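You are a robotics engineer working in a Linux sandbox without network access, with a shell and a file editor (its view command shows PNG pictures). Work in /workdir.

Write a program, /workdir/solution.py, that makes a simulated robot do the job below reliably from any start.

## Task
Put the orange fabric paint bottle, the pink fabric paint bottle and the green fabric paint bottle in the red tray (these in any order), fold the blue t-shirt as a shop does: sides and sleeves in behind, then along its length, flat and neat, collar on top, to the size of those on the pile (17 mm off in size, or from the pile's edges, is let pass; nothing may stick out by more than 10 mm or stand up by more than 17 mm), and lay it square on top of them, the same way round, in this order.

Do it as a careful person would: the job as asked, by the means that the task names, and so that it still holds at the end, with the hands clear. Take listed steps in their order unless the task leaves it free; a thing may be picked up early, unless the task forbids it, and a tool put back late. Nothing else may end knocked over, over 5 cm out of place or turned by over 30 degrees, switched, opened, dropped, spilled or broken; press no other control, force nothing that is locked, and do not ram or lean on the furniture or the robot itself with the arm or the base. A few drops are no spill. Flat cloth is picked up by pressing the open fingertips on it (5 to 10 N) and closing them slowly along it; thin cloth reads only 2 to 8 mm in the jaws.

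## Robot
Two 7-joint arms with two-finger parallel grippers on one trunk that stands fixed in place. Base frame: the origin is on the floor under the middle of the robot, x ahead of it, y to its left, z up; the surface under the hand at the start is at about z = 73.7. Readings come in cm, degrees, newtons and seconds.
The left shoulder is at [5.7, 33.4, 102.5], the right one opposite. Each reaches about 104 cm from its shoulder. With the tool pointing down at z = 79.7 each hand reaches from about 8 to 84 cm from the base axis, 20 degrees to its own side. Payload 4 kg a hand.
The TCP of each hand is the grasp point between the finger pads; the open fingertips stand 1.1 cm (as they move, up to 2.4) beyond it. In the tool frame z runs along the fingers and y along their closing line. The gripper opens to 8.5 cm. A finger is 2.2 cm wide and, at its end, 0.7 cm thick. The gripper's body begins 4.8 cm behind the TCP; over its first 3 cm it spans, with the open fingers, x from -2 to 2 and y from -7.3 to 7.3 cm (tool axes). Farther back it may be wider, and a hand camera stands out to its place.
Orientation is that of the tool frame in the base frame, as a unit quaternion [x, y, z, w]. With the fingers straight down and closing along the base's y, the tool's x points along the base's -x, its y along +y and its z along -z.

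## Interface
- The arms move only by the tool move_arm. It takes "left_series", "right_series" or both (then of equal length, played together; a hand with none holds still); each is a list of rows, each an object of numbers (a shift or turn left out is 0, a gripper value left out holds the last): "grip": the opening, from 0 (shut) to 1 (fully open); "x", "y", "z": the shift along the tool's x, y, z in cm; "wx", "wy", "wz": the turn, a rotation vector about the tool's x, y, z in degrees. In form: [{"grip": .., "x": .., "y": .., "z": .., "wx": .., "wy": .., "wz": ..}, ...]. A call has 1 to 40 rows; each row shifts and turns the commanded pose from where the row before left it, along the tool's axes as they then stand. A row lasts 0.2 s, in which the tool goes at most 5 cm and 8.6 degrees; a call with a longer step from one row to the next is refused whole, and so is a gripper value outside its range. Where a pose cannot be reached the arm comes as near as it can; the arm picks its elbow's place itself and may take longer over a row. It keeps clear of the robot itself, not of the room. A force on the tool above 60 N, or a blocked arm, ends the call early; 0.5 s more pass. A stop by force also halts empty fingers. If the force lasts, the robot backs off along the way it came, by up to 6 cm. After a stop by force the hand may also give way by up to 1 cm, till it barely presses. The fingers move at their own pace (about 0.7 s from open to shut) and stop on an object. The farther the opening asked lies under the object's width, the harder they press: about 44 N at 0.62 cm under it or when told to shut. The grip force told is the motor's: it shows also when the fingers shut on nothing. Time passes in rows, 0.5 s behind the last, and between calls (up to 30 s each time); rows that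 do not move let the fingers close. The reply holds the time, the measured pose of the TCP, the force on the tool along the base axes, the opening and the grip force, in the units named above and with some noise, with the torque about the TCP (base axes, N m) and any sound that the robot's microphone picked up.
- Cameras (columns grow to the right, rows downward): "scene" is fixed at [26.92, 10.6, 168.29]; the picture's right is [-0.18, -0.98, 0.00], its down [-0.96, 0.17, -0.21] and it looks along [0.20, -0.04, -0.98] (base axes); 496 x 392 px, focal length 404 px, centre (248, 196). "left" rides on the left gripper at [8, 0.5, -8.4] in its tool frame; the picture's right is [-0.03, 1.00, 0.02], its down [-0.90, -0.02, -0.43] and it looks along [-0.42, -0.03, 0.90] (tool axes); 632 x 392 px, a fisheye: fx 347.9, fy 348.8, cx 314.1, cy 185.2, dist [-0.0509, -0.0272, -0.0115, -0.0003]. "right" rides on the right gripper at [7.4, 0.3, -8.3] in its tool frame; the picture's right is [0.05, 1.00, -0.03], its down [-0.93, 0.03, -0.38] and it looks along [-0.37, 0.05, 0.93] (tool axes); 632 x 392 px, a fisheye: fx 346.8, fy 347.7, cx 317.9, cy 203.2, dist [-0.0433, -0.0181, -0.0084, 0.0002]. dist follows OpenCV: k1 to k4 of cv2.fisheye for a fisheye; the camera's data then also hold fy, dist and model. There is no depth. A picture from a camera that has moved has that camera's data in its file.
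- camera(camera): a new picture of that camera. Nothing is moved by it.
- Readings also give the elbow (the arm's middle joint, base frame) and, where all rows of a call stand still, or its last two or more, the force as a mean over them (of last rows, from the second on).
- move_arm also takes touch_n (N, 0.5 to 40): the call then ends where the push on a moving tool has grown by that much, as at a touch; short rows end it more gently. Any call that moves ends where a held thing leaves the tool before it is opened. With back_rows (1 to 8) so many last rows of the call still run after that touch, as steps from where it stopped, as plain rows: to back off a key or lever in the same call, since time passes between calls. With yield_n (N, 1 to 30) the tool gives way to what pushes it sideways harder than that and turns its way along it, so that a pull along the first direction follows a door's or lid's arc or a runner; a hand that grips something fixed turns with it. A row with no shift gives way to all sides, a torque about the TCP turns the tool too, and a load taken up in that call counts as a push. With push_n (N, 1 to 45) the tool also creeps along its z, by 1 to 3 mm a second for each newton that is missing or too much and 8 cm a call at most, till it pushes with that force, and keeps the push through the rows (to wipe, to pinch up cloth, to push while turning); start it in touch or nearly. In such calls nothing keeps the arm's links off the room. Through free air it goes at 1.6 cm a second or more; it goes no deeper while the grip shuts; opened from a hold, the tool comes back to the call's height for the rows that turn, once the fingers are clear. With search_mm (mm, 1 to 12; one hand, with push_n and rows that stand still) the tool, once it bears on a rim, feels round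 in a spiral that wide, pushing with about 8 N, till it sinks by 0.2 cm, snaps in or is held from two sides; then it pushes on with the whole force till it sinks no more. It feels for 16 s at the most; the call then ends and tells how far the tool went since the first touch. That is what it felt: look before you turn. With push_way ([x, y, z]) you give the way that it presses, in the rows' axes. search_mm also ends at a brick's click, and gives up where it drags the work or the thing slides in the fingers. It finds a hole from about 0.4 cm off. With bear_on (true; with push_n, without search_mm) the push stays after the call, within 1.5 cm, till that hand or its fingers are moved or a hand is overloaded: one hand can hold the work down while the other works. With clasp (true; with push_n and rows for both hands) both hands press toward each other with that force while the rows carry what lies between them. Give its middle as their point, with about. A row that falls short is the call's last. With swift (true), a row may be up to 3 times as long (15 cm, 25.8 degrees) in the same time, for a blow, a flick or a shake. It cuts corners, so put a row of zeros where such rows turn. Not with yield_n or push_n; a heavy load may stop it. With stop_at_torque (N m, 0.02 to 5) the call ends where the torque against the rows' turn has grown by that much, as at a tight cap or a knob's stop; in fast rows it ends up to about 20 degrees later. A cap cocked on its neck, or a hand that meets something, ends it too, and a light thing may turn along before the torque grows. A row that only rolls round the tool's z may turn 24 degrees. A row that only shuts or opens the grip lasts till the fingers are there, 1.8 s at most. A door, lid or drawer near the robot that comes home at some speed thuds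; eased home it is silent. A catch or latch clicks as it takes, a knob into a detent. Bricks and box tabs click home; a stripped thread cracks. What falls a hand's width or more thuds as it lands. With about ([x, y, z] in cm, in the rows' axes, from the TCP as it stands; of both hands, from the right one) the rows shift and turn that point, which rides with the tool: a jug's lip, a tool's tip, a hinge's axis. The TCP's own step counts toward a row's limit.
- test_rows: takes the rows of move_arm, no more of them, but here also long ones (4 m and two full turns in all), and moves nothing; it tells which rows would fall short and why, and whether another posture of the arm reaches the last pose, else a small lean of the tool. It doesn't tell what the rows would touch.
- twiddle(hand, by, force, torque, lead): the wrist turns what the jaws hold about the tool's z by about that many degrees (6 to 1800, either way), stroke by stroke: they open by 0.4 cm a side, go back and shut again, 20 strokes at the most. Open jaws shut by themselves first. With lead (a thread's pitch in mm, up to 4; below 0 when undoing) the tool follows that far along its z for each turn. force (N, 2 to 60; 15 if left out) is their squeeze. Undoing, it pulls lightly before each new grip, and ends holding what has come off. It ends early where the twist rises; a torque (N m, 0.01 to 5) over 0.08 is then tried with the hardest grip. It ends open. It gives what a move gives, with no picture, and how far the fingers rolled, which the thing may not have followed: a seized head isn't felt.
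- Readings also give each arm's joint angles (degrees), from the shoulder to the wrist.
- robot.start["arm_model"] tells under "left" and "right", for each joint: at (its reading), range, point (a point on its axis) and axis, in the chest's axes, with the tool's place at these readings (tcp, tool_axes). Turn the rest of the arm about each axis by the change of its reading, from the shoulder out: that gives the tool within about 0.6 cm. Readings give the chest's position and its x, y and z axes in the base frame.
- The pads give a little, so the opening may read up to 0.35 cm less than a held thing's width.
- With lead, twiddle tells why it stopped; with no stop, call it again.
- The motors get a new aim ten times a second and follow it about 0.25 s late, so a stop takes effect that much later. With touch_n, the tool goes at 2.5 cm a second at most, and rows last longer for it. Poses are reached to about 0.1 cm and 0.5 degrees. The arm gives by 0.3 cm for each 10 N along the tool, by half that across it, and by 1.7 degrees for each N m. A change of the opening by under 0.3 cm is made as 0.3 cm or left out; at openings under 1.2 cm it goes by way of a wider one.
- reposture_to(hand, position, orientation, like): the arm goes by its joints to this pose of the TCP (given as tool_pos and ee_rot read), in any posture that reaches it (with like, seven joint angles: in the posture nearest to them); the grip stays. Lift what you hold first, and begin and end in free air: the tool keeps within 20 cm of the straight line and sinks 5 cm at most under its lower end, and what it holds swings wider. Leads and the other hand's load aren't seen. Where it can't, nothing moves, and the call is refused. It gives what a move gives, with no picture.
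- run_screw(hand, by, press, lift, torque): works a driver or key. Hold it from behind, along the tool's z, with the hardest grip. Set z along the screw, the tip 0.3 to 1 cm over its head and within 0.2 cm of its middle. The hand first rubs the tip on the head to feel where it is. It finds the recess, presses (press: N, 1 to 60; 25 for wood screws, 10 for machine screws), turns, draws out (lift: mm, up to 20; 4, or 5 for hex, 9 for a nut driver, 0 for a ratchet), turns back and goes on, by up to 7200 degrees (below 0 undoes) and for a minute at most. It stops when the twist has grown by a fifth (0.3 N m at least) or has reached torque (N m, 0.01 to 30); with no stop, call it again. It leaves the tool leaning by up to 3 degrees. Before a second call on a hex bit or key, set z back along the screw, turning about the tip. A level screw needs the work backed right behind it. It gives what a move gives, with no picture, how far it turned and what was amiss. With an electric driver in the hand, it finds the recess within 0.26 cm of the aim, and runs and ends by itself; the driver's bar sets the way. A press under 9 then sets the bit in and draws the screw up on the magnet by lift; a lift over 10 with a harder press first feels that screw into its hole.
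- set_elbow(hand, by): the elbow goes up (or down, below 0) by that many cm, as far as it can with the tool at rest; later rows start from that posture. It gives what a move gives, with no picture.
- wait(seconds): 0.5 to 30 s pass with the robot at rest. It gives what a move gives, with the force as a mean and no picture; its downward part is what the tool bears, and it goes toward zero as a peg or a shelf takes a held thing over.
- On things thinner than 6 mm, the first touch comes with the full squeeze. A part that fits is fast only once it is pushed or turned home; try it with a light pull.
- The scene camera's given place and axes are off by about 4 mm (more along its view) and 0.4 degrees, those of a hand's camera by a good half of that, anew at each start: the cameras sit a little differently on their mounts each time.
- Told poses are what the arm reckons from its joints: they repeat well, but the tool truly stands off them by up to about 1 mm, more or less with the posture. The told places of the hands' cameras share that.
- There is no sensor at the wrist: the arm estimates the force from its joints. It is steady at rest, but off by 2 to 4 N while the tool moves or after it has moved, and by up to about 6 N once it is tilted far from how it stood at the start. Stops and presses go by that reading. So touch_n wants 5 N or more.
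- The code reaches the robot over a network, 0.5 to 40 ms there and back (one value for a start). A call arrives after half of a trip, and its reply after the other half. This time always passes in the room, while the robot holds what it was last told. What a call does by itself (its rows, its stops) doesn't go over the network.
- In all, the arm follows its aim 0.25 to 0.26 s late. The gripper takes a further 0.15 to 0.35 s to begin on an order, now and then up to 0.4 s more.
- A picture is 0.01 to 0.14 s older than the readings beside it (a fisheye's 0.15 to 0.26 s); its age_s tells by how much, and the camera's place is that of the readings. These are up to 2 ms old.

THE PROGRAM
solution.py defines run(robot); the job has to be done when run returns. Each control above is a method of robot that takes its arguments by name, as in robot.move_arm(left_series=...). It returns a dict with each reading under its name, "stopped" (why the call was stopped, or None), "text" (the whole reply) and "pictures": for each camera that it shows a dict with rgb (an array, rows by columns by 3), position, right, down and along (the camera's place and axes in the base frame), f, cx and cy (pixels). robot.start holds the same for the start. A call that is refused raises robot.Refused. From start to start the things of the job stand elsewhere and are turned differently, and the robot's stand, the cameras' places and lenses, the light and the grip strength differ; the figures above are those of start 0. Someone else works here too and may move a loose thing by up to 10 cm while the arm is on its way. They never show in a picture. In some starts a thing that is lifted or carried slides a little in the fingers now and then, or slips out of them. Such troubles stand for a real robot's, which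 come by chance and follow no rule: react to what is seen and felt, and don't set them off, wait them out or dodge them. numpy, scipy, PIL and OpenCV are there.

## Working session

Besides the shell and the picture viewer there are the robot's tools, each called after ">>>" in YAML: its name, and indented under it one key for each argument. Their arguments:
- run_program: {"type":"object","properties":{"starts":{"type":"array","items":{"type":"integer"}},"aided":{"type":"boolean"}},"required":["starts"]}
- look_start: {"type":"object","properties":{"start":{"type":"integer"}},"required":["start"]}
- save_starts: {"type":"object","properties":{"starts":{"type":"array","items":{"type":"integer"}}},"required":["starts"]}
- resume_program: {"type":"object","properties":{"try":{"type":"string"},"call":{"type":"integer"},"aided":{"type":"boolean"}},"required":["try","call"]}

Start 0 reads:
time: 0.0
left_tool_pos: [49.8, 29.96, 101.99]
left_ee_rot: [0.001, 1.0, 0.0, -0.001]
left_force: [0.0, 0.0, 0.0]
left_ft_torque: [0.0, 0.0, 0.0]
left_opening: 8.51
left_grasp_force: 0.2
left_joint angles: [-37.5, 36.4, -72.0, 86.3, 34.6, 82.5, 144.4]
left_elbow: [24.8, 48.71, 136.71]
right_tool_pos: [52.63, -13.55, 103.29]
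right_ee_rot: [0.0, 1.0, 0.0, 0.0]
right_force: [0.0, 0.0, 0.0]
right_ft_torque: [0.0, 0.0, 0.0]
right_opening: 8.51
right_grasp_force: 0.1
right_joint angles: [1.8, 32.4, -37.5, 71.3, 19.2, 82.4, 142.6]
right_elbow: [28.21, -33.02, 138.18]
chest position: [0.0, -0.02, 102.48]
chest axes: [[1.0, -0.0002, 0.0], [0.0002, 1.0, 0.0], [0.0, 0.0, 1.0]]
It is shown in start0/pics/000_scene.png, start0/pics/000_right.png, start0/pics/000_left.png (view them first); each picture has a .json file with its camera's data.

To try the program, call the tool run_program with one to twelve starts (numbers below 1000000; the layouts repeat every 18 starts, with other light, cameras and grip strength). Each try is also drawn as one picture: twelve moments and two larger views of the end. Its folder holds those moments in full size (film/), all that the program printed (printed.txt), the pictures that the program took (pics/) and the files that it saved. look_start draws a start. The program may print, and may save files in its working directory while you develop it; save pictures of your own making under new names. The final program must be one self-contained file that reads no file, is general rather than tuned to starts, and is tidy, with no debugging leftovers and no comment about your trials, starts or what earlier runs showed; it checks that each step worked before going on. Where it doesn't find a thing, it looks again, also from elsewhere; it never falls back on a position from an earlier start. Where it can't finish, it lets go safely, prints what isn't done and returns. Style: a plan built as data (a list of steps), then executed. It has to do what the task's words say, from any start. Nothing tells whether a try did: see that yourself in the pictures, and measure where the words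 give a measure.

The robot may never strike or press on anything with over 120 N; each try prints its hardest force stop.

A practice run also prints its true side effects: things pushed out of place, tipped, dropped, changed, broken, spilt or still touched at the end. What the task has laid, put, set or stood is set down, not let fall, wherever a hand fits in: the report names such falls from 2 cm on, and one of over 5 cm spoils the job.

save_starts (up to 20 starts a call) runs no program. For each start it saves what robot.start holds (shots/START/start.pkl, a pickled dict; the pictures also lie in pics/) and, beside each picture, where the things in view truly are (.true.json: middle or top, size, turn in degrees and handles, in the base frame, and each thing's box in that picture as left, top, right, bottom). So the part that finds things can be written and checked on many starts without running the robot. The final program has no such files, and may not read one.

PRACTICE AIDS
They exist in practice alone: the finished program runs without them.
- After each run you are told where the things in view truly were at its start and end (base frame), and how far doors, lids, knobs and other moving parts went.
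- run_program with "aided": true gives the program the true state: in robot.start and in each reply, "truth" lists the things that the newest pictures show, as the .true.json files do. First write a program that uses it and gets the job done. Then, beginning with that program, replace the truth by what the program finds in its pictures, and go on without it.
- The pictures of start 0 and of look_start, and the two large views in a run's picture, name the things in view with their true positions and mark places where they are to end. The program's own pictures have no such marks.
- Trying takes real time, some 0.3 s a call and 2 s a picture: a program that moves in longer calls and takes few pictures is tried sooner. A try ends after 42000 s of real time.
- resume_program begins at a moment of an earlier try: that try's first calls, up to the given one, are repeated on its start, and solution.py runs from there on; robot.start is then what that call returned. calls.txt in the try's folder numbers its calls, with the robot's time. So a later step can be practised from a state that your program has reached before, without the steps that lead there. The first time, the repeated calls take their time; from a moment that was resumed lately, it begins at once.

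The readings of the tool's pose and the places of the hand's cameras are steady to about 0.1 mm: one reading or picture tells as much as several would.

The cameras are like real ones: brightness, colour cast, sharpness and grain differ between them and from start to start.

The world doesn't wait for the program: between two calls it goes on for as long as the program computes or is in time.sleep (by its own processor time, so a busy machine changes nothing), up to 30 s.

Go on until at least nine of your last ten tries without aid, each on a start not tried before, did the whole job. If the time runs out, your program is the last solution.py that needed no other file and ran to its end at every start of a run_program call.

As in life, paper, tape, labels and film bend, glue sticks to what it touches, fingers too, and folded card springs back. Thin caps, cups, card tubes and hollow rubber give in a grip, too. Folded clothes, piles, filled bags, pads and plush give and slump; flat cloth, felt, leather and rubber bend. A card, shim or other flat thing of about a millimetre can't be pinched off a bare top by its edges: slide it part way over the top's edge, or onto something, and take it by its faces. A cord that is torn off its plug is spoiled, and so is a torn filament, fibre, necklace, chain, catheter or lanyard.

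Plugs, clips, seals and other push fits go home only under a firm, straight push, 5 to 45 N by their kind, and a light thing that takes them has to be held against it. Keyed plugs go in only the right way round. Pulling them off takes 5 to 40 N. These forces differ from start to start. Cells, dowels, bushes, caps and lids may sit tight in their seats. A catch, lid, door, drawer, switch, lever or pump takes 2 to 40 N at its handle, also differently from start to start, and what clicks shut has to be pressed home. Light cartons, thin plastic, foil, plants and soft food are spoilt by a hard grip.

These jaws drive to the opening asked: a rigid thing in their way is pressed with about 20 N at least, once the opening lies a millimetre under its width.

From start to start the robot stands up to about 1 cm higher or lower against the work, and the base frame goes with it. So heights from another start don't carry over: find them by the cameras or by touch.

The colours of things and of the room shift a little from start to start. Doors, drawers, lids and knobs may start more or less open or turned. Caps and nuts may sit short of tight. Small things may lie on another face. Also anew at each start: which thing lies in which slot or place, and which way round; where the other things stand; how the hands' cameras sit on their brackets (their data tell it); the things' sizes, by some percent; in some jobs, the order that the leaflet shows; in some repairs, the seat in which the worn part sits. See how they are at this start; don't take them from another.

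```bash
cd /workdir; ls -laR . | head -50; cat start0/pics/*.json; nproc; free -g; python3 -V
```

```text
.:
total 16
drwxr-xr-x  4 agent agent 4096 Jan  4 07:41 .
drwxr-xr-x 22 root  root  4096 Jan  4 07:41 ..
drwxr-xr-x  2 agent agent 4096 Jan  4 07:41 pics
drwxr-xr-x  3 agent agent 4096 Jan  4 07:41 start0

./pics:
total 8
drwxr-xr-x 2 agent agent 4096 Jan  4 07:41 .
drwxr-xr-x 4 agent agent 4096 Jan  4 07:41 ..

./start0:
total 12
drwxr-xr-x 3 agent agent 4096 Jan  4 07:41 .
drwxr-xr-x 4 agent agent 4096 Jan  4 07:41 ..
drwxr-xr-x 2 agent agent 4096 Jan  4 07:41 pics

./start0/pics:
total 1004
drwxr-xr-x 2 agent agent   4096 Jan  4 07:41 .
drwxr-xr-x 3 agent agent   4096 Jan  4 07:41 ..
-rw-r--r-- 1 agent agent    275 Jan  1  1970 000_left.json
-rw-r--r-- 1 agent agent 350293 Jan  1  1970 000_left.png
-rw-r--r-- 1 agent agent    274 Jan  1  1970 000_right.json
-rw-r--r-- 1 agent agent 336344 Jan  1  1970 000_right.png
-rw-r--r-- 1 agent agent    195 Jan  1  1970 000_scene.json
-rw-r--r-- 1 agent agent 313221 Jan  1  1970 000_scene.png
{"position": [41.84, 30.4, 110.24], "right": [0.0294, 0.9994, -0.0178], "down": [0.9057, -0.0191, 0.4236], "along": [0.423, -0.0286, -0.9057], "f": 347.9, "cx": 314.1, "cy": 185.2, "fy": 348.8, "dist": [-0.0509, -0.0272, -0.0115, -0.0003], "model": "fisheye", "age_s": 0.206}{"position": [45.19, -13.13, 111.73], "right": [-0.0499, 0.9982, 0.032], "down": [0.9262, 0.0343, 0.3754], "along": [0.3736, 0.0484, -0.9263], "f": 346.8, "cx": 317.9, "cy": 203.2, "fy": 347.7, "dist": [-0.0433, -0.0181, -0.0084, 0.0002], "model": "fisheye", "age_s": 0.159}{"position": [26.92, 10.6, 168.29], "right": [-0.1756, -0.9845, 0.0], "down": [-0.9629, 0.1718, -0.208], "along": [0.2048, -0.0365, -0.9781], "f": 403.6, "cx": 248.0, "cy": 196.0, "age_s": 0.061}2
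               total        used        free      shared  buff/cache   available
Mem:               3           0           3           0           0           3
Swap:              0           0           0
Python 3.13.15
```

View /workdir/start0/pics/000_scene.png

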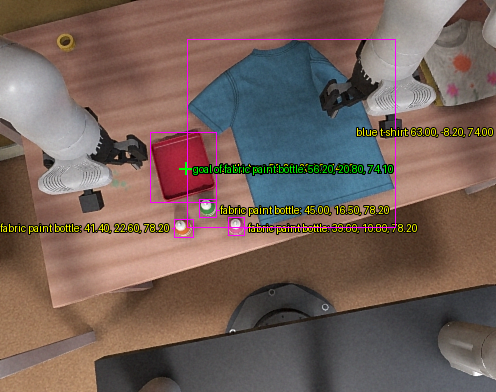

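View /workdir/start0/pics/000_right.png

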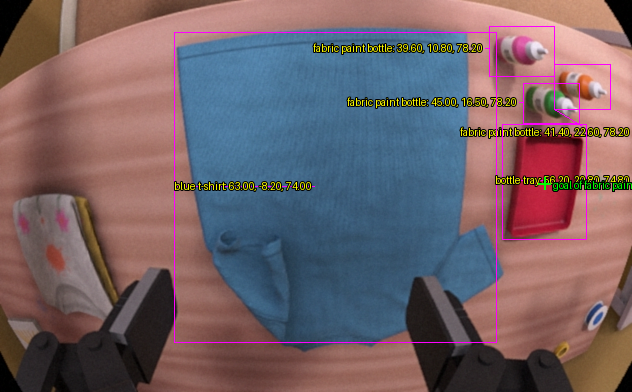

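View /workdir/start0/pics/000_left.png

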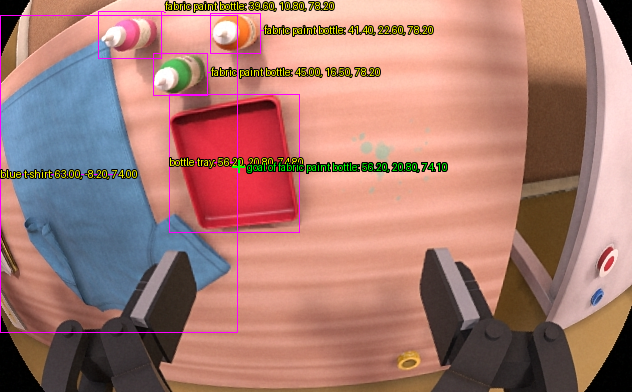

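>>> save_starts:
  starts: [0,1,2,3,4,5,6,7,8,9,10,11,12,13,14,15,16,17]

```text
shots/0: start.pkl, pics/000_scene.true.json, pics/000_right.true.json, pics/000_left.true.json
shots/1: start.pkl, pics/000_scene.true.json, pics/000_right.true.json, pics/000_left.true.json
shots/2: start.pkl, pics/000_scene.true.json, pics/000_right.true.json, pics/000_left.true.json
shots/3: start.pkl, pics/000_scene.true.json, pics/000_right.true.json, pics/000_left.true.json
shots/4: start.pkl, pics/000_scene.true.json, pics/000_right.true.json, pics/000_left.true.json
shots/5: start.pkl, pics/000_scene.true.json, pics/000_right.true.json, pics/000_left.true.json
shots/6: start.pkl, pics/000_scene.true.json, pics/000_right.true.json, pics/000_left.true.json
shots/7: start.pkl, pics/000_scene.true.json, pics/000_right.true.json, pics/000_left.true.json
shots/8: start.pkl, pics/000_scene.true.json, pics/000_right.true.json, pics/000_left.true.json
shots/9: start.pkl, pics/000_scene.true.json, pics/000_right.true.json, pics/000_left.true.json
shots/10: start.pkl, pics/000_scene.true.json, pics/000_right.true.json, pics/000_left.true.json
shots/11: start.pkl, 
shots/12: start.pkl, pics/000_scene.true.json, pics/000_right.true.json, pics/000_left.true.json
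shots/13: start.pkl, pics/000_scene.true.json, pics/000_right.true.json, pics/000_left.true.json
shots/14: start.pkl, pics/000_scene.true.json, pics/000_right.true.json, pics/000_left.true.json
shots/15: start.pkl, pics/000_scene.true.json, pics/000_right.true.json, pics/000_left.true.json
shots/16: start.pkl, pics/000_scene.true.json, pics/000_right.true.json, pics/000_left.true.json
shots/17: start.pkl, pics/000_scene.true.json, pics/000_right.true.json, pics/000_left.true.json
```

```bash
cd /workdir; ls -R shots/0 shots/11; cat shots/0/pics/*.true.json; python3 -c "
import pickle
d=pickle.load(open('shots/0/start.pkl','rb'))
for k,v in d.items():
    if k!='pictures': print(k,':',v)
print({k:list(v.keys()) for k,v in d['pictures'].items()})
d=pickle.load(open('shots/11/start.pkl','rb'))
print(d.keys() if hasattr(d,'keys') else d)
"; pip list 2>/dev/null
```

```text
shots/0:
pics
start.pkl

shots/0/pics:
000_left.json
000_left.png
000_left.true.json
000_right.json
000_right.png
000_right.true.json
000_scene.json
000_scene.png
000_scene.true.json

shots/11:
pics
start.pkl

shots/11/pics:
000_left.json
000_left.png
000_right.json
000_right.png
000_scene.json
000_scene.png
{"time_s": 0.0, "things": [{"name": "fabric paint bottle", "centre": [41.4, 22.6, 78.2], "size": [3.5, 3.5, 9.1], "yaw": -169.0, "tilt": 0, "foot_top_z": [73.7, 82.8], "box": [210, 13, 260, 53]}, {"name": "red tray", "top": [56.2, 20.8, 74.1], "size": [11.4, 13.6], "yaw": -84.0}, {"name": "fabric paint bottle", "centre": [39.6, 10.8, 78.2], "size": [3.5, 3.5, 9.1], "yaw": -84.0, "tilt": 0, "foot_top_z": [73.7, 82.8], "box": [98, 11, 161, 58]}, {"name": "fabric paint bottle", "centre": [45.0, 16.5, 78.2], "size": [3.5, 3.5, 9.1], "yaw": -98.0, "tilt": 0, "foot_top_z": [73.7, 82.8], "box": [153, 53, 207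, 95]}, {"name": "blue t-shirt", "centre": [63.0, -8.2, 74.0], "corners": [[38.8, 5.0, 73.9], [42.3, -28.0, 73.9], [85.7, -12.3, 73.9], [71.3, 17.8, 74.0]], "top_z": 76.7, "own_corners": [[42.3, -28.0, 73.9], [38.8, 5.0, 73.9], [72.4, 17.1, 73.9], [66.5, -17.3, 76.2]], "lies_open": 0.97, "neck": [83.5, -7.1, 73.9], "box": [0, 15, 237, 332]}, {"name": "bottle tray", "centre": [56.2, 20.8, 74.8], "size": [12.5, 14.6, 2.2], "yaw": -84.0, "tilt": 0, "foot_top_z": [73.7, 75.9], "box": [169, 94, 299, 232]}]}{"time_s": 0.0, "things": [{"name": "fabric paint bottle", "centre": [41.4, 22.6, 78.2], "size": [3.5, 3.5, 9.1], "yaw": -169.0, "tilt": 0, "foot_top_z": [73.7, 82.8], "box": [554, 64, 610, 109]}, {"name": "red tray", "top": [56.2, 20.8, 74.1], "size": [11.4, 13.6], "yaw": -84.0}, {"name": "fabric paint bottle", "centre": [39.6, 10.8, 78.2], "size": [3.5, 3.5, 9.1], "yaw": -84.0, "tilt": 0, "foot_top_z": [73.7, 82.8], "box": [489, 26, 554, 76]}, {"name": "fabric paint bottle", "centre": [45.0, 16.5, 78.2], "size": [3.5, 3.5, 9.1], "yaw": -98.0, "tilt": 0, "foot_top_z": [73.7, 82.8], "box": [523, 83, 579, 123]}, {"name": "blue t-shirt", "centre": [63.0, -8.2, 74.0], "corners": [[38.8, 5.0, 73.9], [42.3, -28.0, 73.9], [85.7, -12.3, 73.9], [71.3, 17.8, 74.0]], "top_z": 76.7, "own_corners": [[42.3, -28.0, 73.9], [38.8, 5.0, 73.9], [72.4, 17.1, 73.9], [66.5, -17.3, 76.2]], "lies_open": 0.97, "neck": [83.5, -7.1, 73.9], "box": [174, 32, 496, 342]}, {"name": "bottle tray", "centre": [56.2, 20.8, 74.8], "size": [12.5, 14.6, 2.2], "yaw": -84.0, "tilt": 0, "foot_top_z": [73.7, 75.9], "box": [502, 124, 586, 239]}]}{"time_s": 0.0, "things": [{"name": "fabric paint bottle", "centre": [41.4, 22.6, 78.2], "size": [3.5, 3.5, 9.1], "yaw": -169.0, "tilt": 0, "foot_top_z": [73.7, 82.8], "box":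 [174, 219, 193, 237]}, {"name": "red tray", "top": [56.2, 20.8, 74.1], "size": [11.4, 13.6], "yaw": -84.0}, {"name": "fabric paint bottle", "centre": [39.6, 10.8, 78.2], "size": [3.5, 3.5, 9.1], "yaw": -84.0, "tilt": 0, "foot_top_z": [73.7, 82.8], "box": [228, 217, 244, 235]}, {"name": "fabric paint bottle", "centre": [45.0, 16.5, 78.2], "size": [3.5, 3.5, 9.1], "yaw": -98.0, "tilt": 0, "foot_top_z": [73.7, 82.8], "box": [199, 199, 216, 217]}, {"name": "blue t-shirt", "centre": [63.0, -8.2, 74.0], "corners": [[38.8, 5.0, 73.9], [42.3, -28.0, 73.9], [85.7, -12.3, 73.9], [71.3, 17.8, 74.0]], "top_z": 76.7, "own_corners": [[42.3, -28.0, 73.9], [38.8, 5.0, 73.9], [72.4, 17.1, 73.9], [66.5, -17.3, 76.2]], "lies_open": 0.97, "neck": [83.5, -7.1, 73.9], "box": [187, 39, 395, 227]}, {"name": "bottle tray", "centre": [56.2, 20.8, 74.8], "size": [12.5, 14.6, 2.2], "yaw": -84.0, "tilt": 0, "foot_top_z": [73.7, 75.9], "box": [150, 132, 216, 202]}]}stopped : None
text : time: 0.0
left_tool_pos: [49.8, 29.96, 101.99]
left_ee_rot: [0.001, 1.0, 0.0, -0.001]
left_force: [0.0, 0.0, 0.0]
left_ft_torque: [0.0, 0.0, 0.0]
left_opening: 8.51
left_grasp_force: 0.2
left_joint angles: [-37.5, 36.4, -72.0, 86.3, 34.6, 82.5, 144.4]
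left_elbow: [24.8, 48.71, 136.71]
right_tool_pos: [52.63, -13.55, 103.29]
right_ee_rot: [0.0, 1.0, 0.0, 0.0]
right_force: [0.0, 0.0, 0.0]
right_ft_torque: [0.0, 0.0, 0.0]
right_opening: 8.51
right_grasp_force: 0.1
right_joint angles: [1.8, 32.4, -37.5, 71.3, 19.2, 82.4, 142.6]
right_elbow: [28.21, -33.02, 138.18]
chest position: [0.0, -0.02, 102.48]
chest axes: [[1.0, -0.0002, 0.0], [0.0002, 1.0, 0.0], [0.0, 0.0, 1.0]]
time : 0.0
left_tool_pos : [49.8, 29.96, 101.99]
left_ee_rot : [0.001, 1.0, 0.0, -0.001]
left_force : [0.0, 0.0, 0.0]
left_ft_torque : [0.0, 0.0, 0.0]
left_opening : 8.51
left_grasp_force : 0.2
left_joint angles : [-37.5, 36.4, -72.0, 86.3, 34.6, 82.5, 144.4]
left_elbow : [24.8, 48.71, 136.71]
right_tool_pos : [52.63, -13.55, 103.29]
right_ee_rot : [0.0, 1.0, 0.0, 0.0]
right_force : [0.0, 0.0, 0.0]
right_ft_torque : [0.0, 0.0, 0.0]
right_opening : 8.51
right_grasp_force : 0.1
right_joint angles : [1.8, 32.4, -37.5, 71.3, 19.2, 82.4, 142.6]
right_elbow : [28.21, -33.02, 138.18]
chest position : [0.0, -0.02, 102.48]
chest axes : [[1.0, -0.0002, 0.0], [0.0002, 1.0, 0.0], [0.0, 0.0, 1.0]]
arm_model : {'left': {'at': [-37.49, 36.4, -72.01, 86.31, 34.63, 82.5, 144.39], 'range': [[-175.0, 175.0], [-126.0, 126.0], [-175.0, 175.0], [2.0, 145.0], [-175.0, 175.0], [-117.0, 117.0], [-175.0, 175.0]], 'point': [[6.0, 33.0, -12.84], [5.67, 33.43, 0.0], [15.19, 41.53, 16.93], [24.83, 48.68, 34.23], [41.34, 36.16, 31.85], [49.85, 30.02, 30.46], [49.82, 29.99, 13.72]], 'axis': [[0.0, 0.0, -1.0], [-0.6087, 0.7934, 0.0], [0.4709, 0.3612, 0.8049], [0.4193, 0.711, -0.5644], [0.8049, -0.5788, -0.1312], [0.5837, 0.812, -0.0014], [-0.0013, -0.0007, -1.0]], 'slides': [False, False, False, False, False, False, False], 'tcp': [49.8, 29.98, -0.49], 'tool_axes': [[-1.0, 0.0018, 0.0013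], [0.0018, 1.0, -0.0007], [-0.0013, -0.0007, -1.0]]}, 'right': {'at': [1.79, 32.41, -37.52, 71.32, 19.21, 82.38, 142.6], 'range': [[-175.0, 175.0], [-126.0, 126.0], [-175.0, 175.0], [2.0, 145.0], [-175.0, 175.0], [-117.0, 117.0], [-175.0, 175.0]], 'point': [[6.0, -33.0, -12.84], [6.02, -33.54, 0.0], [17.31, -33.82, 17.76], [28.23, -32.98, 35.73], [44.31, -19.94, 33.18], [52.64, -13.55, 31.78], [52.63, -13.53, 15.03]], 'axis': [[0.0, 0.0, 1.0], [-0.0312, 0.9995, 0.0], [-0.5357, -0.0167, -0.8442], [-0.5386, 0.7767, 0.3264], [-0.7876, -0.6018, 0.1323], [-0.6071, 0.7946, 0.0003], [0.0, -0.0004, 1.0]], 'slides': [False, False, False, False, False, False, False], 'tcp': [52.63, -13.52, 0.83], 'tool_axes': [[-1.0, 0.0003, 0.0], [0.0003, 1.0, 0.0004], [0.0, 0.0004, -1.0]]}}
{'scene': ['position', 'right', 'down', 'along', 'f', 'cx', 'cy', 'age_s', 'rgb'], 'right': ['position', 'right', 'down', 'along', 'f', 'cx', 'cy', 'fy', 'dist', 'model', 'age_s', 'rgb'], 'left': ['position', 'right', 'down', 'along', 'f', 'cx', 'cy', 'fy', 'dist', 'model', 'age_s', 'rgb']}
dict_keys(['stopped', 'text', 'time', 'left_tool_pos', 'left_ee_rot', 'left_force', 'left_ft_torque', 'left_opening', 'left_grasp_force', 'left_joint angles', 'left_elbow', 'right_tool_pos', 'right_ee_rot', 'right_force', 'right_ft_torque', 'right_opening', 'right_grasp_force', 'right_joint angles', 'right_elbow', 'chest position', 'chest axes', 'pictures', 'arm_model'])
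```

```bash
cd /workdir; mkdir -p v; python3 -c "
import pickle, numpy as np, cv2
from PIL import Image
for g in range(2):
  ims=[]
  for s in range(9*g,9*g+9):
    d=pickle.load(open(f'shots/{s}/start.pkl','rb'))
    im=np.array(d['pictures']['scene']['rgb']).astype(np.uint8).copy()
    cv2.putText(im,str(s),(5,385),0,1,(255,255,0),2)
    ims.append(im)
  Image.fromarray(np.vstack([np.hstack(ims[i*3:i*3+3]) for i in range(3)])).save(f'v/all{g}.png')
"; python3 -c "
import json,glob
for s in range(18):
    seen=set()
    print('---',s)
    for f in sorted(glob.glob(f'/workdir/shots/{s}/pics/*.true.json')):
        for t in json.load(open(f))['things']:
            t.pop('box',None)
            k=json.dumps(t)
            if k not in seen:
                seen.add(k); print(k.replace('\"',''))
" | head -90; python3 -c "import cv2,scipy,numpy;print(cv2.__version__,scipy.__version__,numpy.__version__)"; python3 -c "import matplotlib"; python3 -c "import mujoco"
```

```text
--- 0
{name: fabric paint bottle, centre: [41.4, 22.6, 78.2], size: [3.5, 3.5, 9.1], yaw: -169.0, tilt: 0, foot_top_z: [73.7, 82.8]}
{name: red tray, top: [56.2, 20.8, 74.1], size: [11.4, 13.6], yaw: -84.0}
{name: fabric paint bottle, centre: [39.6, 10.8, 78.2], size: [3.5, 3.5, 9.1], yaw: -84.0, tilt: 0, foot_top_z: [73.7, 82.8]}
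{name: fabric paint bottle, centre: [45.0, 16.5, 78.2], size: [3.5, 3.5, 9.1], yaw: -98.0, tilt: 0, foot_top_z: [73.7, 82.8]}
{name: blue t-shirt, centre: [63.0, -8.2, 74.0], corners: [[38.8, 5.0, 73.9], [42.3, -28.0, 73.9], [85.7, -12.3, 73.9], [71.3, 17.8, 74.0]], top_z: 76.7, own_corners: [[42.3, -28.0, 73.9], [38.8, 5.0, 73.9], [72.4, 17.1, 73.9], [66.5, -17.3, 76.2]], lies_open: 0.97, neck: [83.5, -7.1, 73.9]}
{name: bottle tray, centre: [56.2, 20.8, 74.8], size: [12.5, 14.6, 2.2], yaw: -84.0, tilt: 0, foot_top_z: [73.7, 75.9]}
--- 1
{name: fabric paint bottle, centre: [27.2, 15.5, 77.9], size: [3.5, 3.5, 9.2], yaw: -88.0, tilt: 0, foot_top_z: [73.3, 82.5]}
{name: red tray, top: [46.5, 12.1, 73.7], size: [11.0, 13.9], yaw: -94.0}
{name: fabric paint bottle, centre: [33.9, 14.5, 77.9], size: [3.5, 3.5, 9.2], yaw: -78.0, tilt: 0, foot_top_z: [73.3, 82.5]}
{name: fabric paint bottle, centre: [34.2, 2.8, 77.9], size: [3.5, 3.5, 9.2], yaw: -78.0, tilt: 0, foot_top_z: [73.3, 82.5]}
{name: blue t-shirt, centre: [48.7, -18.7, 73.6], corners: [[26.5, -0.8, 73.5], [25.0, -32.8, 74.7], [58.6, -44.5, 73.6], [61.7, 5.9, 73.6]], top_z: 75.6, own_corners: [[25.0, -32.8, 74.7], [26.5, -0.8, 73.5], [61.7, 5.9, 73.6], [58.6, -44.5, 73.6]], lies_open: 1.0, neck: [68.9, -19.9, 73.5]}
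{name: bottle tray, centre: [46.5, 12.1, 74.5], size: [12.0, 14.9, 2.3], yaw: -94.0, tilt: 0, foot_top_z: [73.3, 75.6]}
{name: ribbon reel, centre: [80.3, 40.9, 74.4], size: [7.0, 6.8, 2.2], yaw: -62.0, tilt: 180, foot_top_z: [73.3, 75.5]}
{name: tape roll, centre: [89.2, 32.2, 74.1], size: [4.5, 4.5, 1.6], yaw: -37.0, tilt: 0, foot_top_z: [73.3, 74.9]}
--- 2
{name: fabric paint bottle, centre: [32.5, 13.3, 80.2], size: [3.3, 3.3, 10.5], yaw: -84.0, tilt: 0, foot_top_z: [75.0, 85.5]}
{name: red tray, top: [48.7, 8.0, 75.4], size: [11.7, 14.1], yaw: -97.0}
{name: fabric paint bottle, centre: [33.6, 8.5, 80.2], size: [3.3, 3.3, 10.5], yaw: -105.0, tilt: 0, foot_top_z: [75.0, 85.5]}
{name: fabric paint bottle, centre: [41.4, -1.3, 80.2], size: [3.3, 3.3, 10.5], yaw: -93.0, tilt: 0, foot_top_z: [75.0, 85.5]}
{name: blue t-shirt, centre: [49.2, -22.8, 75.2], corners: [[28.2, -3.7, 75.2], [24.7, -36.8, 75.1], [57.6, -48.7, 75.6], [63.8, 0.8, 75.2]], top_z: 76.8, own_corners: [[24.7, -36.8, 75.1], [28.2, -3.7, 75.2], [63.8, 0.8, 75.2], [57.6, -48.7, 75.6]], lies_open: 1.0, neck: [68.9, -25.4, 75.1]}
{name: bottle tray, centre: [48.7, 8.0, 76.0], size: [12.9, 15.1, 2.1], yaw: -97.0, tilt: 0, foot_top_z: [75.0, 77.1]}
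--- 3
{name: fabric paint bottle, centre: [54.9, 29.5, 78.6], size: [3.4, 3.4, 9.5], yaw: 158.0, tilt: 0, foot_top_z: [73.9, 83.4]}
{name: red tray, top: [59.3, 17.8, 74.3], size: [10.5, 13.6], yaw: -89.0}
{name: fabric paint bottle, centre: [42.8, 14.3, 78.6], size: [3.4, 3.4, 9.5], yaw: -98.0, tilt: 0, foot_top_z: [73.9, 83.4]}
{name: fabric paint bottle, centre: [56.4, 7.0, 78.6], size: [3.4, 3.4, 9.5], yaw: -99.0, tilt: 0, foot_top_z: [73.9, 83.4]}
{name: blue t-shirt, centre: [63.8, -12.6, 74.1], corners: [[40.4, 3.7, 74.1], [40.8, -29.6, 74.1], [75.6, -37.7, 74.2], [74.9, 12.8, 74.2]], top_z: 74.6, own_corners: [[40.8, -29.6, 74.1], [40.4, 3.7, 74.1], [74.9, 12.8, 74.2], [75.6, -37.7, 74.2]], lies_open: 1.0, neck: [84.0, -12.3, 74.1]}
{name: bottle tray, centre: [59.3, 17.8, 75.1], size: [11.5, 14.5, 2.3], yaw: -89.0, tilt: 0, foot_top_z: [73.9, 76.2]}
{name: folded white t-shirt, centre: [64.4, -50.1, 76.9], corners: [[52.4, -44.6, 76.8], [53.9, -58.4, 76.8], [74.2, -58.4, 77.4], [72.2, -40.0, 77.6]], top_z: 78.0}
{name: folded yellow t-shirt, centre: [64.9, -49.4, 74.9], corners: [[53.4, -43.4, 75.1], [54.2, -57.2, 75.0], [74.2, -58.1, 75.5], [73.0, -39.8, 75.6]], top_z: 75.9}
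--- 4
{name: fabric paint bottle, centre: [44.1, 15.2, 77.7], size: [3.5, 3.5, 9.1], yaw: -112.0, tilt: 0, foot_top_z: [73.1, 82.2]}
{name: red tray, top: [60.2, 7.0, 73.5], size: [11.3, 13.8], yaw: -96.0}
{name: fabric paint bottle, centre: [52.4, -3.3, 77.7], size: [3.5, 3.5, 9.1], yaw: -102.0, tilt: 0, foot_top_z: [73.1, 82.2]}
{name: fabric paint bottle, centre: [42.6, -2.0, 77.7], size: [3.5, 3.5, 9.1], yaw: -106.0, tilt: 0, foot_top_z: [73.1, 82.2]}
{name: blue t-shirt, centre: [61.2, -23.8, 73.3], corners: [[39.8, -4.9, 73.4], [36.4, -38.0, 73.3], [70.0, -50.1, 73.4], [75.2, 0.1, 73.4]], top_z: 73.9, own_corners: [[36.4, -38.0, 73.3], [39.8, -4.9, 73.4], [75.2, 0.1, 73.4], [70.0, -50.1, 73.4]], lies_open: 1.0, neck: [81.3, -25.9, 73.3]}
{name: bottle tray, centre: [60.2, 7.0, 74.2], size: [12.4, 14.8, 2.2], yaw: -96.0, tilt: 0, foot_top_z: [73.1, 75.3]}
--- 5
{name: fabric paint bottle, centre: [38.7, -0.5, 79.0], size: [3.4, 3.4, 10.0], yaw: -179.0, tilt: 0, foot_top_z: [74.0, 84.0]}
{name: red tray, top: [53.7, 1.7, 74.4], size: [11.9, 14.0], yaw: -93.0}
{name: fabric paint bottle, centre: [35.1, 7.5, 79.0], size: [3.4, 3.4, 10.0], yaw: -30.0, tilt: 0, foot_top_z: [74.0, 84.0]}
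{name: fabric paint bottle, centre: [34.0, -8.2, 79.0], size: [3.4, 3.4, 10.0], yaw: -91.0, tilt: 0, foot_top_z: [74.0, 84.0]}
{name: blue t-shirt, centre: [56.1, -28.9, 74.3], corners: [[33.7, -11.2, 74.2], [41.2, -44.3, 75.3], [69.6, -49.6, 74.1], [67.9, -3.7, 74.3]], top_z: 76.9, own_corners: [[41.0, -36.7, 76.7], [33.7, -11.2, 74.2], [68.9, -4.5, 74.3], [66.0, -54.8, 74.2]], lies_open: 1.0, neck: [76.2, -30.1, 74.2]}
{name: bottle tray, centre: [53.7, 1.7, 75.1], size: [13.0, 15.1, 2.2], yaw: -93.0, tilt: 0, foot_top_z: [74.0, 76.2]}
{name: ribbon reel, centre: [87.5, 28.7, 75.1], size: [7.2, 7.1, 2.3], yaw: -83.0, tilt: 0, foot_top_z: [74.0, 76.3]}
--- 6
{name: fabric paint bottle, centre: [40.8, 11.1, 78.2], size: [3.2, 3.2, 10.1], yaw: -100.0, tilt: 0, foot_top_z: [73.1, 83.2]}
{name: red tray, top: [58.1, 14.6, 73.5], size: [12.1, 13.3], yaw: -86.0}
{name: fabric paint bottle, centre: [39.3, 18.7, 78.2], size: [3.2, 3.2, 10.1], yaw: -38.0, tilt: 0, foot_top_z: [73.1, 83.2]}
{name: fabric paint bottle, centre: [49.4, 3.1, 78.2], size: [3.2, 3.2, 10.1], yaw: -73.0, tilt: 0, foot_top_z: [73.1, 83.2]}
{name: blue t-shirt, centre: [64.9, -15.1, 73.5], corners: [[40.2, -0.8, 73.3], [57.8, -31.6, 75.4], [80.8, -34.1, 73.3], [73.0, 11.2, 73.4]], top_z: 76.5, own_corners: [[54.7, -18.4, 74.7], [40.2, -0.8, 73.3], [74.1, 10.6, 73.4], [77.9, -39.8, 73.4]], lies_open: 0.99, neck: [84.8, -13.9, 73.3]}
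{name: bottle tray, centre: [58.1, 14.6, 74.2], size: [13.3, 14.3, 2.2], yaw: -86.0, tilt: 0, foot_top_z: [73.1, 75.3]}
--- 7
{name: fabric paint bottle, centre: [44.7, 20.2, 80.1], size: [3.6, 3.6, 10.5], yaw: -104.0, tilt: 0, foot_top_z: [74.9, 85.3]}
{name: red tray, top: [42.9, 8.5, 75.3], size: [11.6, 13.1], yaw: -90.0}
{name: fabric paint bottle, centre: [28.5, 11.6, 80.1], size: [3.6, 3.6, 10.5], yaw: 12.0, tilt: 0, foot_top_z: [74.9, 85.3]}
{name: fabric paint bottle, centre: [28.2, 3.8, 80.1], size: [3.6, 3.6, 10.5], yaw: -86.0, tilt: 0, foot_top_z: [74.9, 85.3]}
{name: blue t-shirt, centre: [46.8, -22.0, 75.1], corners: [[23.7, -5.2, 75.1], [23.5, -38.5, 75.1], [58.1, -47.3, 75.2], [58.4, 3.1, 75.2]], top_z: 75.6, own_corners: [[23.5, -38.5, 75.1], [23.7, -5.2, 75.1], [58.4, 3.1, 75.2], [58.1, -47.3, 75.2]], lies_open: 1.0, neck: [67.1, -22.2, 75.0]}
{name: bottle tray, centre: [42.9, 8.5, 76.0], size: [12.7, 14.0, 2.2], yaw: -90.0, tilt: 0, foot_top_z: [74.9, 77.1]}
--- 8
{name: fabric paint bottle, centre: [37.3, 18.8, 79.7], size: [3.2, 3.2, 9.6], yaw: 65.0, tilt: 0, foot_top_z: [75.0, 84.5]}
{name: red tray, top: [53.9, 11.2, 75.3], size: [12.2, 13.1], yaw: -93.0}
{name: fabric paint bottle, centre: [34.0, 8.5, 79.7], size: [3.2, 3.2, 9.6], yaw: -102.0, tilt: 0, foot_top_z: [75.0, 84.5]}
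{name: fabric paint bottle, centre: [41.4, 2.8, 79.7], size: [3.2, 3.2, 9.6], yaw: -81.0, tilt: 0, foot_top_z: [75.0, 84.5]}
{name: blue t-shirt, centre: [56.4, -19.5, 75.2], corners: [[34.1, -1.6, 75.2], [32.3, -34.8, 75.1], [66.5, -45.3, 75.3], [69.2, 5.1, 75.3]], top_z: 75.7, own_corners: [[32.3, -34.8, 75.1], [34.1, -1.6, 75.2], [69.2, 5.1, 75.3], [66.5, -45.3, 75.3]], lies_open: 1.0, neck: [76.6, -20.5, 75.1]}
{name: bottle tray, centre: [53.9, 11.2, 76.0], size: [13.4, 14.0, 2.1], yaw: -93.0, tilt: 0, foot_top_z: [75.0, 77.1]}
{name: folded white t-shirt, centre: [42.0, -52.0, 77.9], corners: [[30.0, -58.0, 77.8], [49.9, -62.1, 78.5], [51.5, -43.6, 78.7], [31.3, -44.2, 77.9]], top_z: 79.0}
--- 9
{name: fabric paint bottle, centre: [33.5, 19.5, 79.2], size: [3.7, 3.7, 9.1], yaw: 178.0, tilt: 0, foot_top_z: [74.6, 83.7]}
{name: red tray, top: [46.9, 14.1, 75.1], size: [12.1, 13.8], yaw: -92.0}
{name: fabric paint bottle, centre: [28.0, 6.7, 79.2], size: [3.7, 3.7, 9.1], yaw: -104.0, tilt: 0, foot_top_z: [74.6, 83.7]}
{name: fabric paint bottle, centre: [38.6, 3.8, 79.2], size: [3.7, 3.7, 9.1], yaw: -91.0, tilt: 0, foot_top_z: [74.6, 83.7]}
{name: blue t-shirt, centre: [49.8, -16.8, 75.0], corners: [[27.4, 0.7, 74.8], [26.5, -32.5, 74.8], [61.2, -41.7, 74.9], [67.1, -4.8, 76.4]], top_z: 77.6, own_corners: [[26.5, -32.5, 74.8], [27.4, 0.7, 74.8], [59.1, -6.2, 75.9], [61.2, -41.7, 74.9]], lies_open: 1.0, neck: [69.9, -16.4, 74.8]}
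{name: bottle tray, centre: [46.9, 14.1, 75.8], size: [13.2, 14.8, 2.3], yaw: -92.0, tilt: 0, foot_top_z: [74.6, 76.9]}
{name: ribbon reel, centre: [79.4, 43.5, 75.7], size: [6.7, 6.6, 2.1], yaw: 76.0, tilt: 180, foot_top_z: [74.6, 76.8]}
{name: tape roll, centre: [89.2, 35.0, 75.4], size: [4.6, 4.6, 1.4], yaw: -131.0, tilt: 0, foot_top_z: [74.6, 76.1]}
--- 10
{name: fabric paint bottle, centre: [35.9, 16.5, 78.6], size: [3.6, 3.6, 10.5], yaw: -86.0, tilt: 0, foot_top_z: [73.4, 83.9]}
{name: red tray, top: [52.6, 10.4, 73.8], size: [11.0, 13.7], yaw: -88.0}
{name: fabric paint bottle, centre: [35.8, 9.0, 78.6], size: [3.6, 3.6, 10.5], yaw: -119.0, tilt: 0, foot_top_z: [73.4, 83.9]}
{name: fabric paint bottle, centre: [51.0, 0.0, 78.6], size: [3.6, 3.6, 10.5], yaw: -84.0, tilt: 0, foot_top_z: [73.4, 83.9]}
{name: blue t-shirt, centre: [57.6, -20.0, 73.6], corners: [[34.0, -4.0, 73.6], [34.9, -37.3, 73.6], [69.7, -44.9, 73.7], [68.4, 5.6, 73.7]], top_z: 74.1, own_corners: [[34.9, -37.3, 73.6], [34.0, -4.0, 73.6], [68.4, 5.6, 73.7], [69.7, -44.9, 73.7]], lies_open: 1.0, neck: [77.8, -19.4, 73.5]}
{name: bottle tray, centre: [52.6, 10.4, 74.5], size: [12.1, 14.7, 2.3], yaw: -88.0, tilt: 0, foot_top_z: [73.4, 75.7]}
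{name: ribbon reel, centre: [83.9, 39.7, 76.9], size: [7.2, 7.0, 2.3], yaw: -148.0, tilt: 90, foot_top_z: [73.4, 80.4]}
{name: folded white t-shirt, centre: [48.4, -57.5, 76.3], corners: [[36.6, -63.9, 76.3], [56.5, -67.4, 76.9], [57.7, -48.9, 77.1], [37.5, -50.0, 76.3]], top_z: 77.4}
{name: folded yellow t-shirt, centre: [49.0, -56.9, 74.4], corners: [[37.1, -62.7, 74.5], [56.6, -67.1, 75.0], [58.6, -48.8, 75.1], [38.6, -49.0, 74.6]], top_z: 75.4}
--- 11
--- 12
4.12.0 1.16.1 2.3.5Traceback (most recent call last):
  File "<string>", line 1, in <module>
    import matplotlib
ModuleNotFoundError: No module named 'matplotlib'
```

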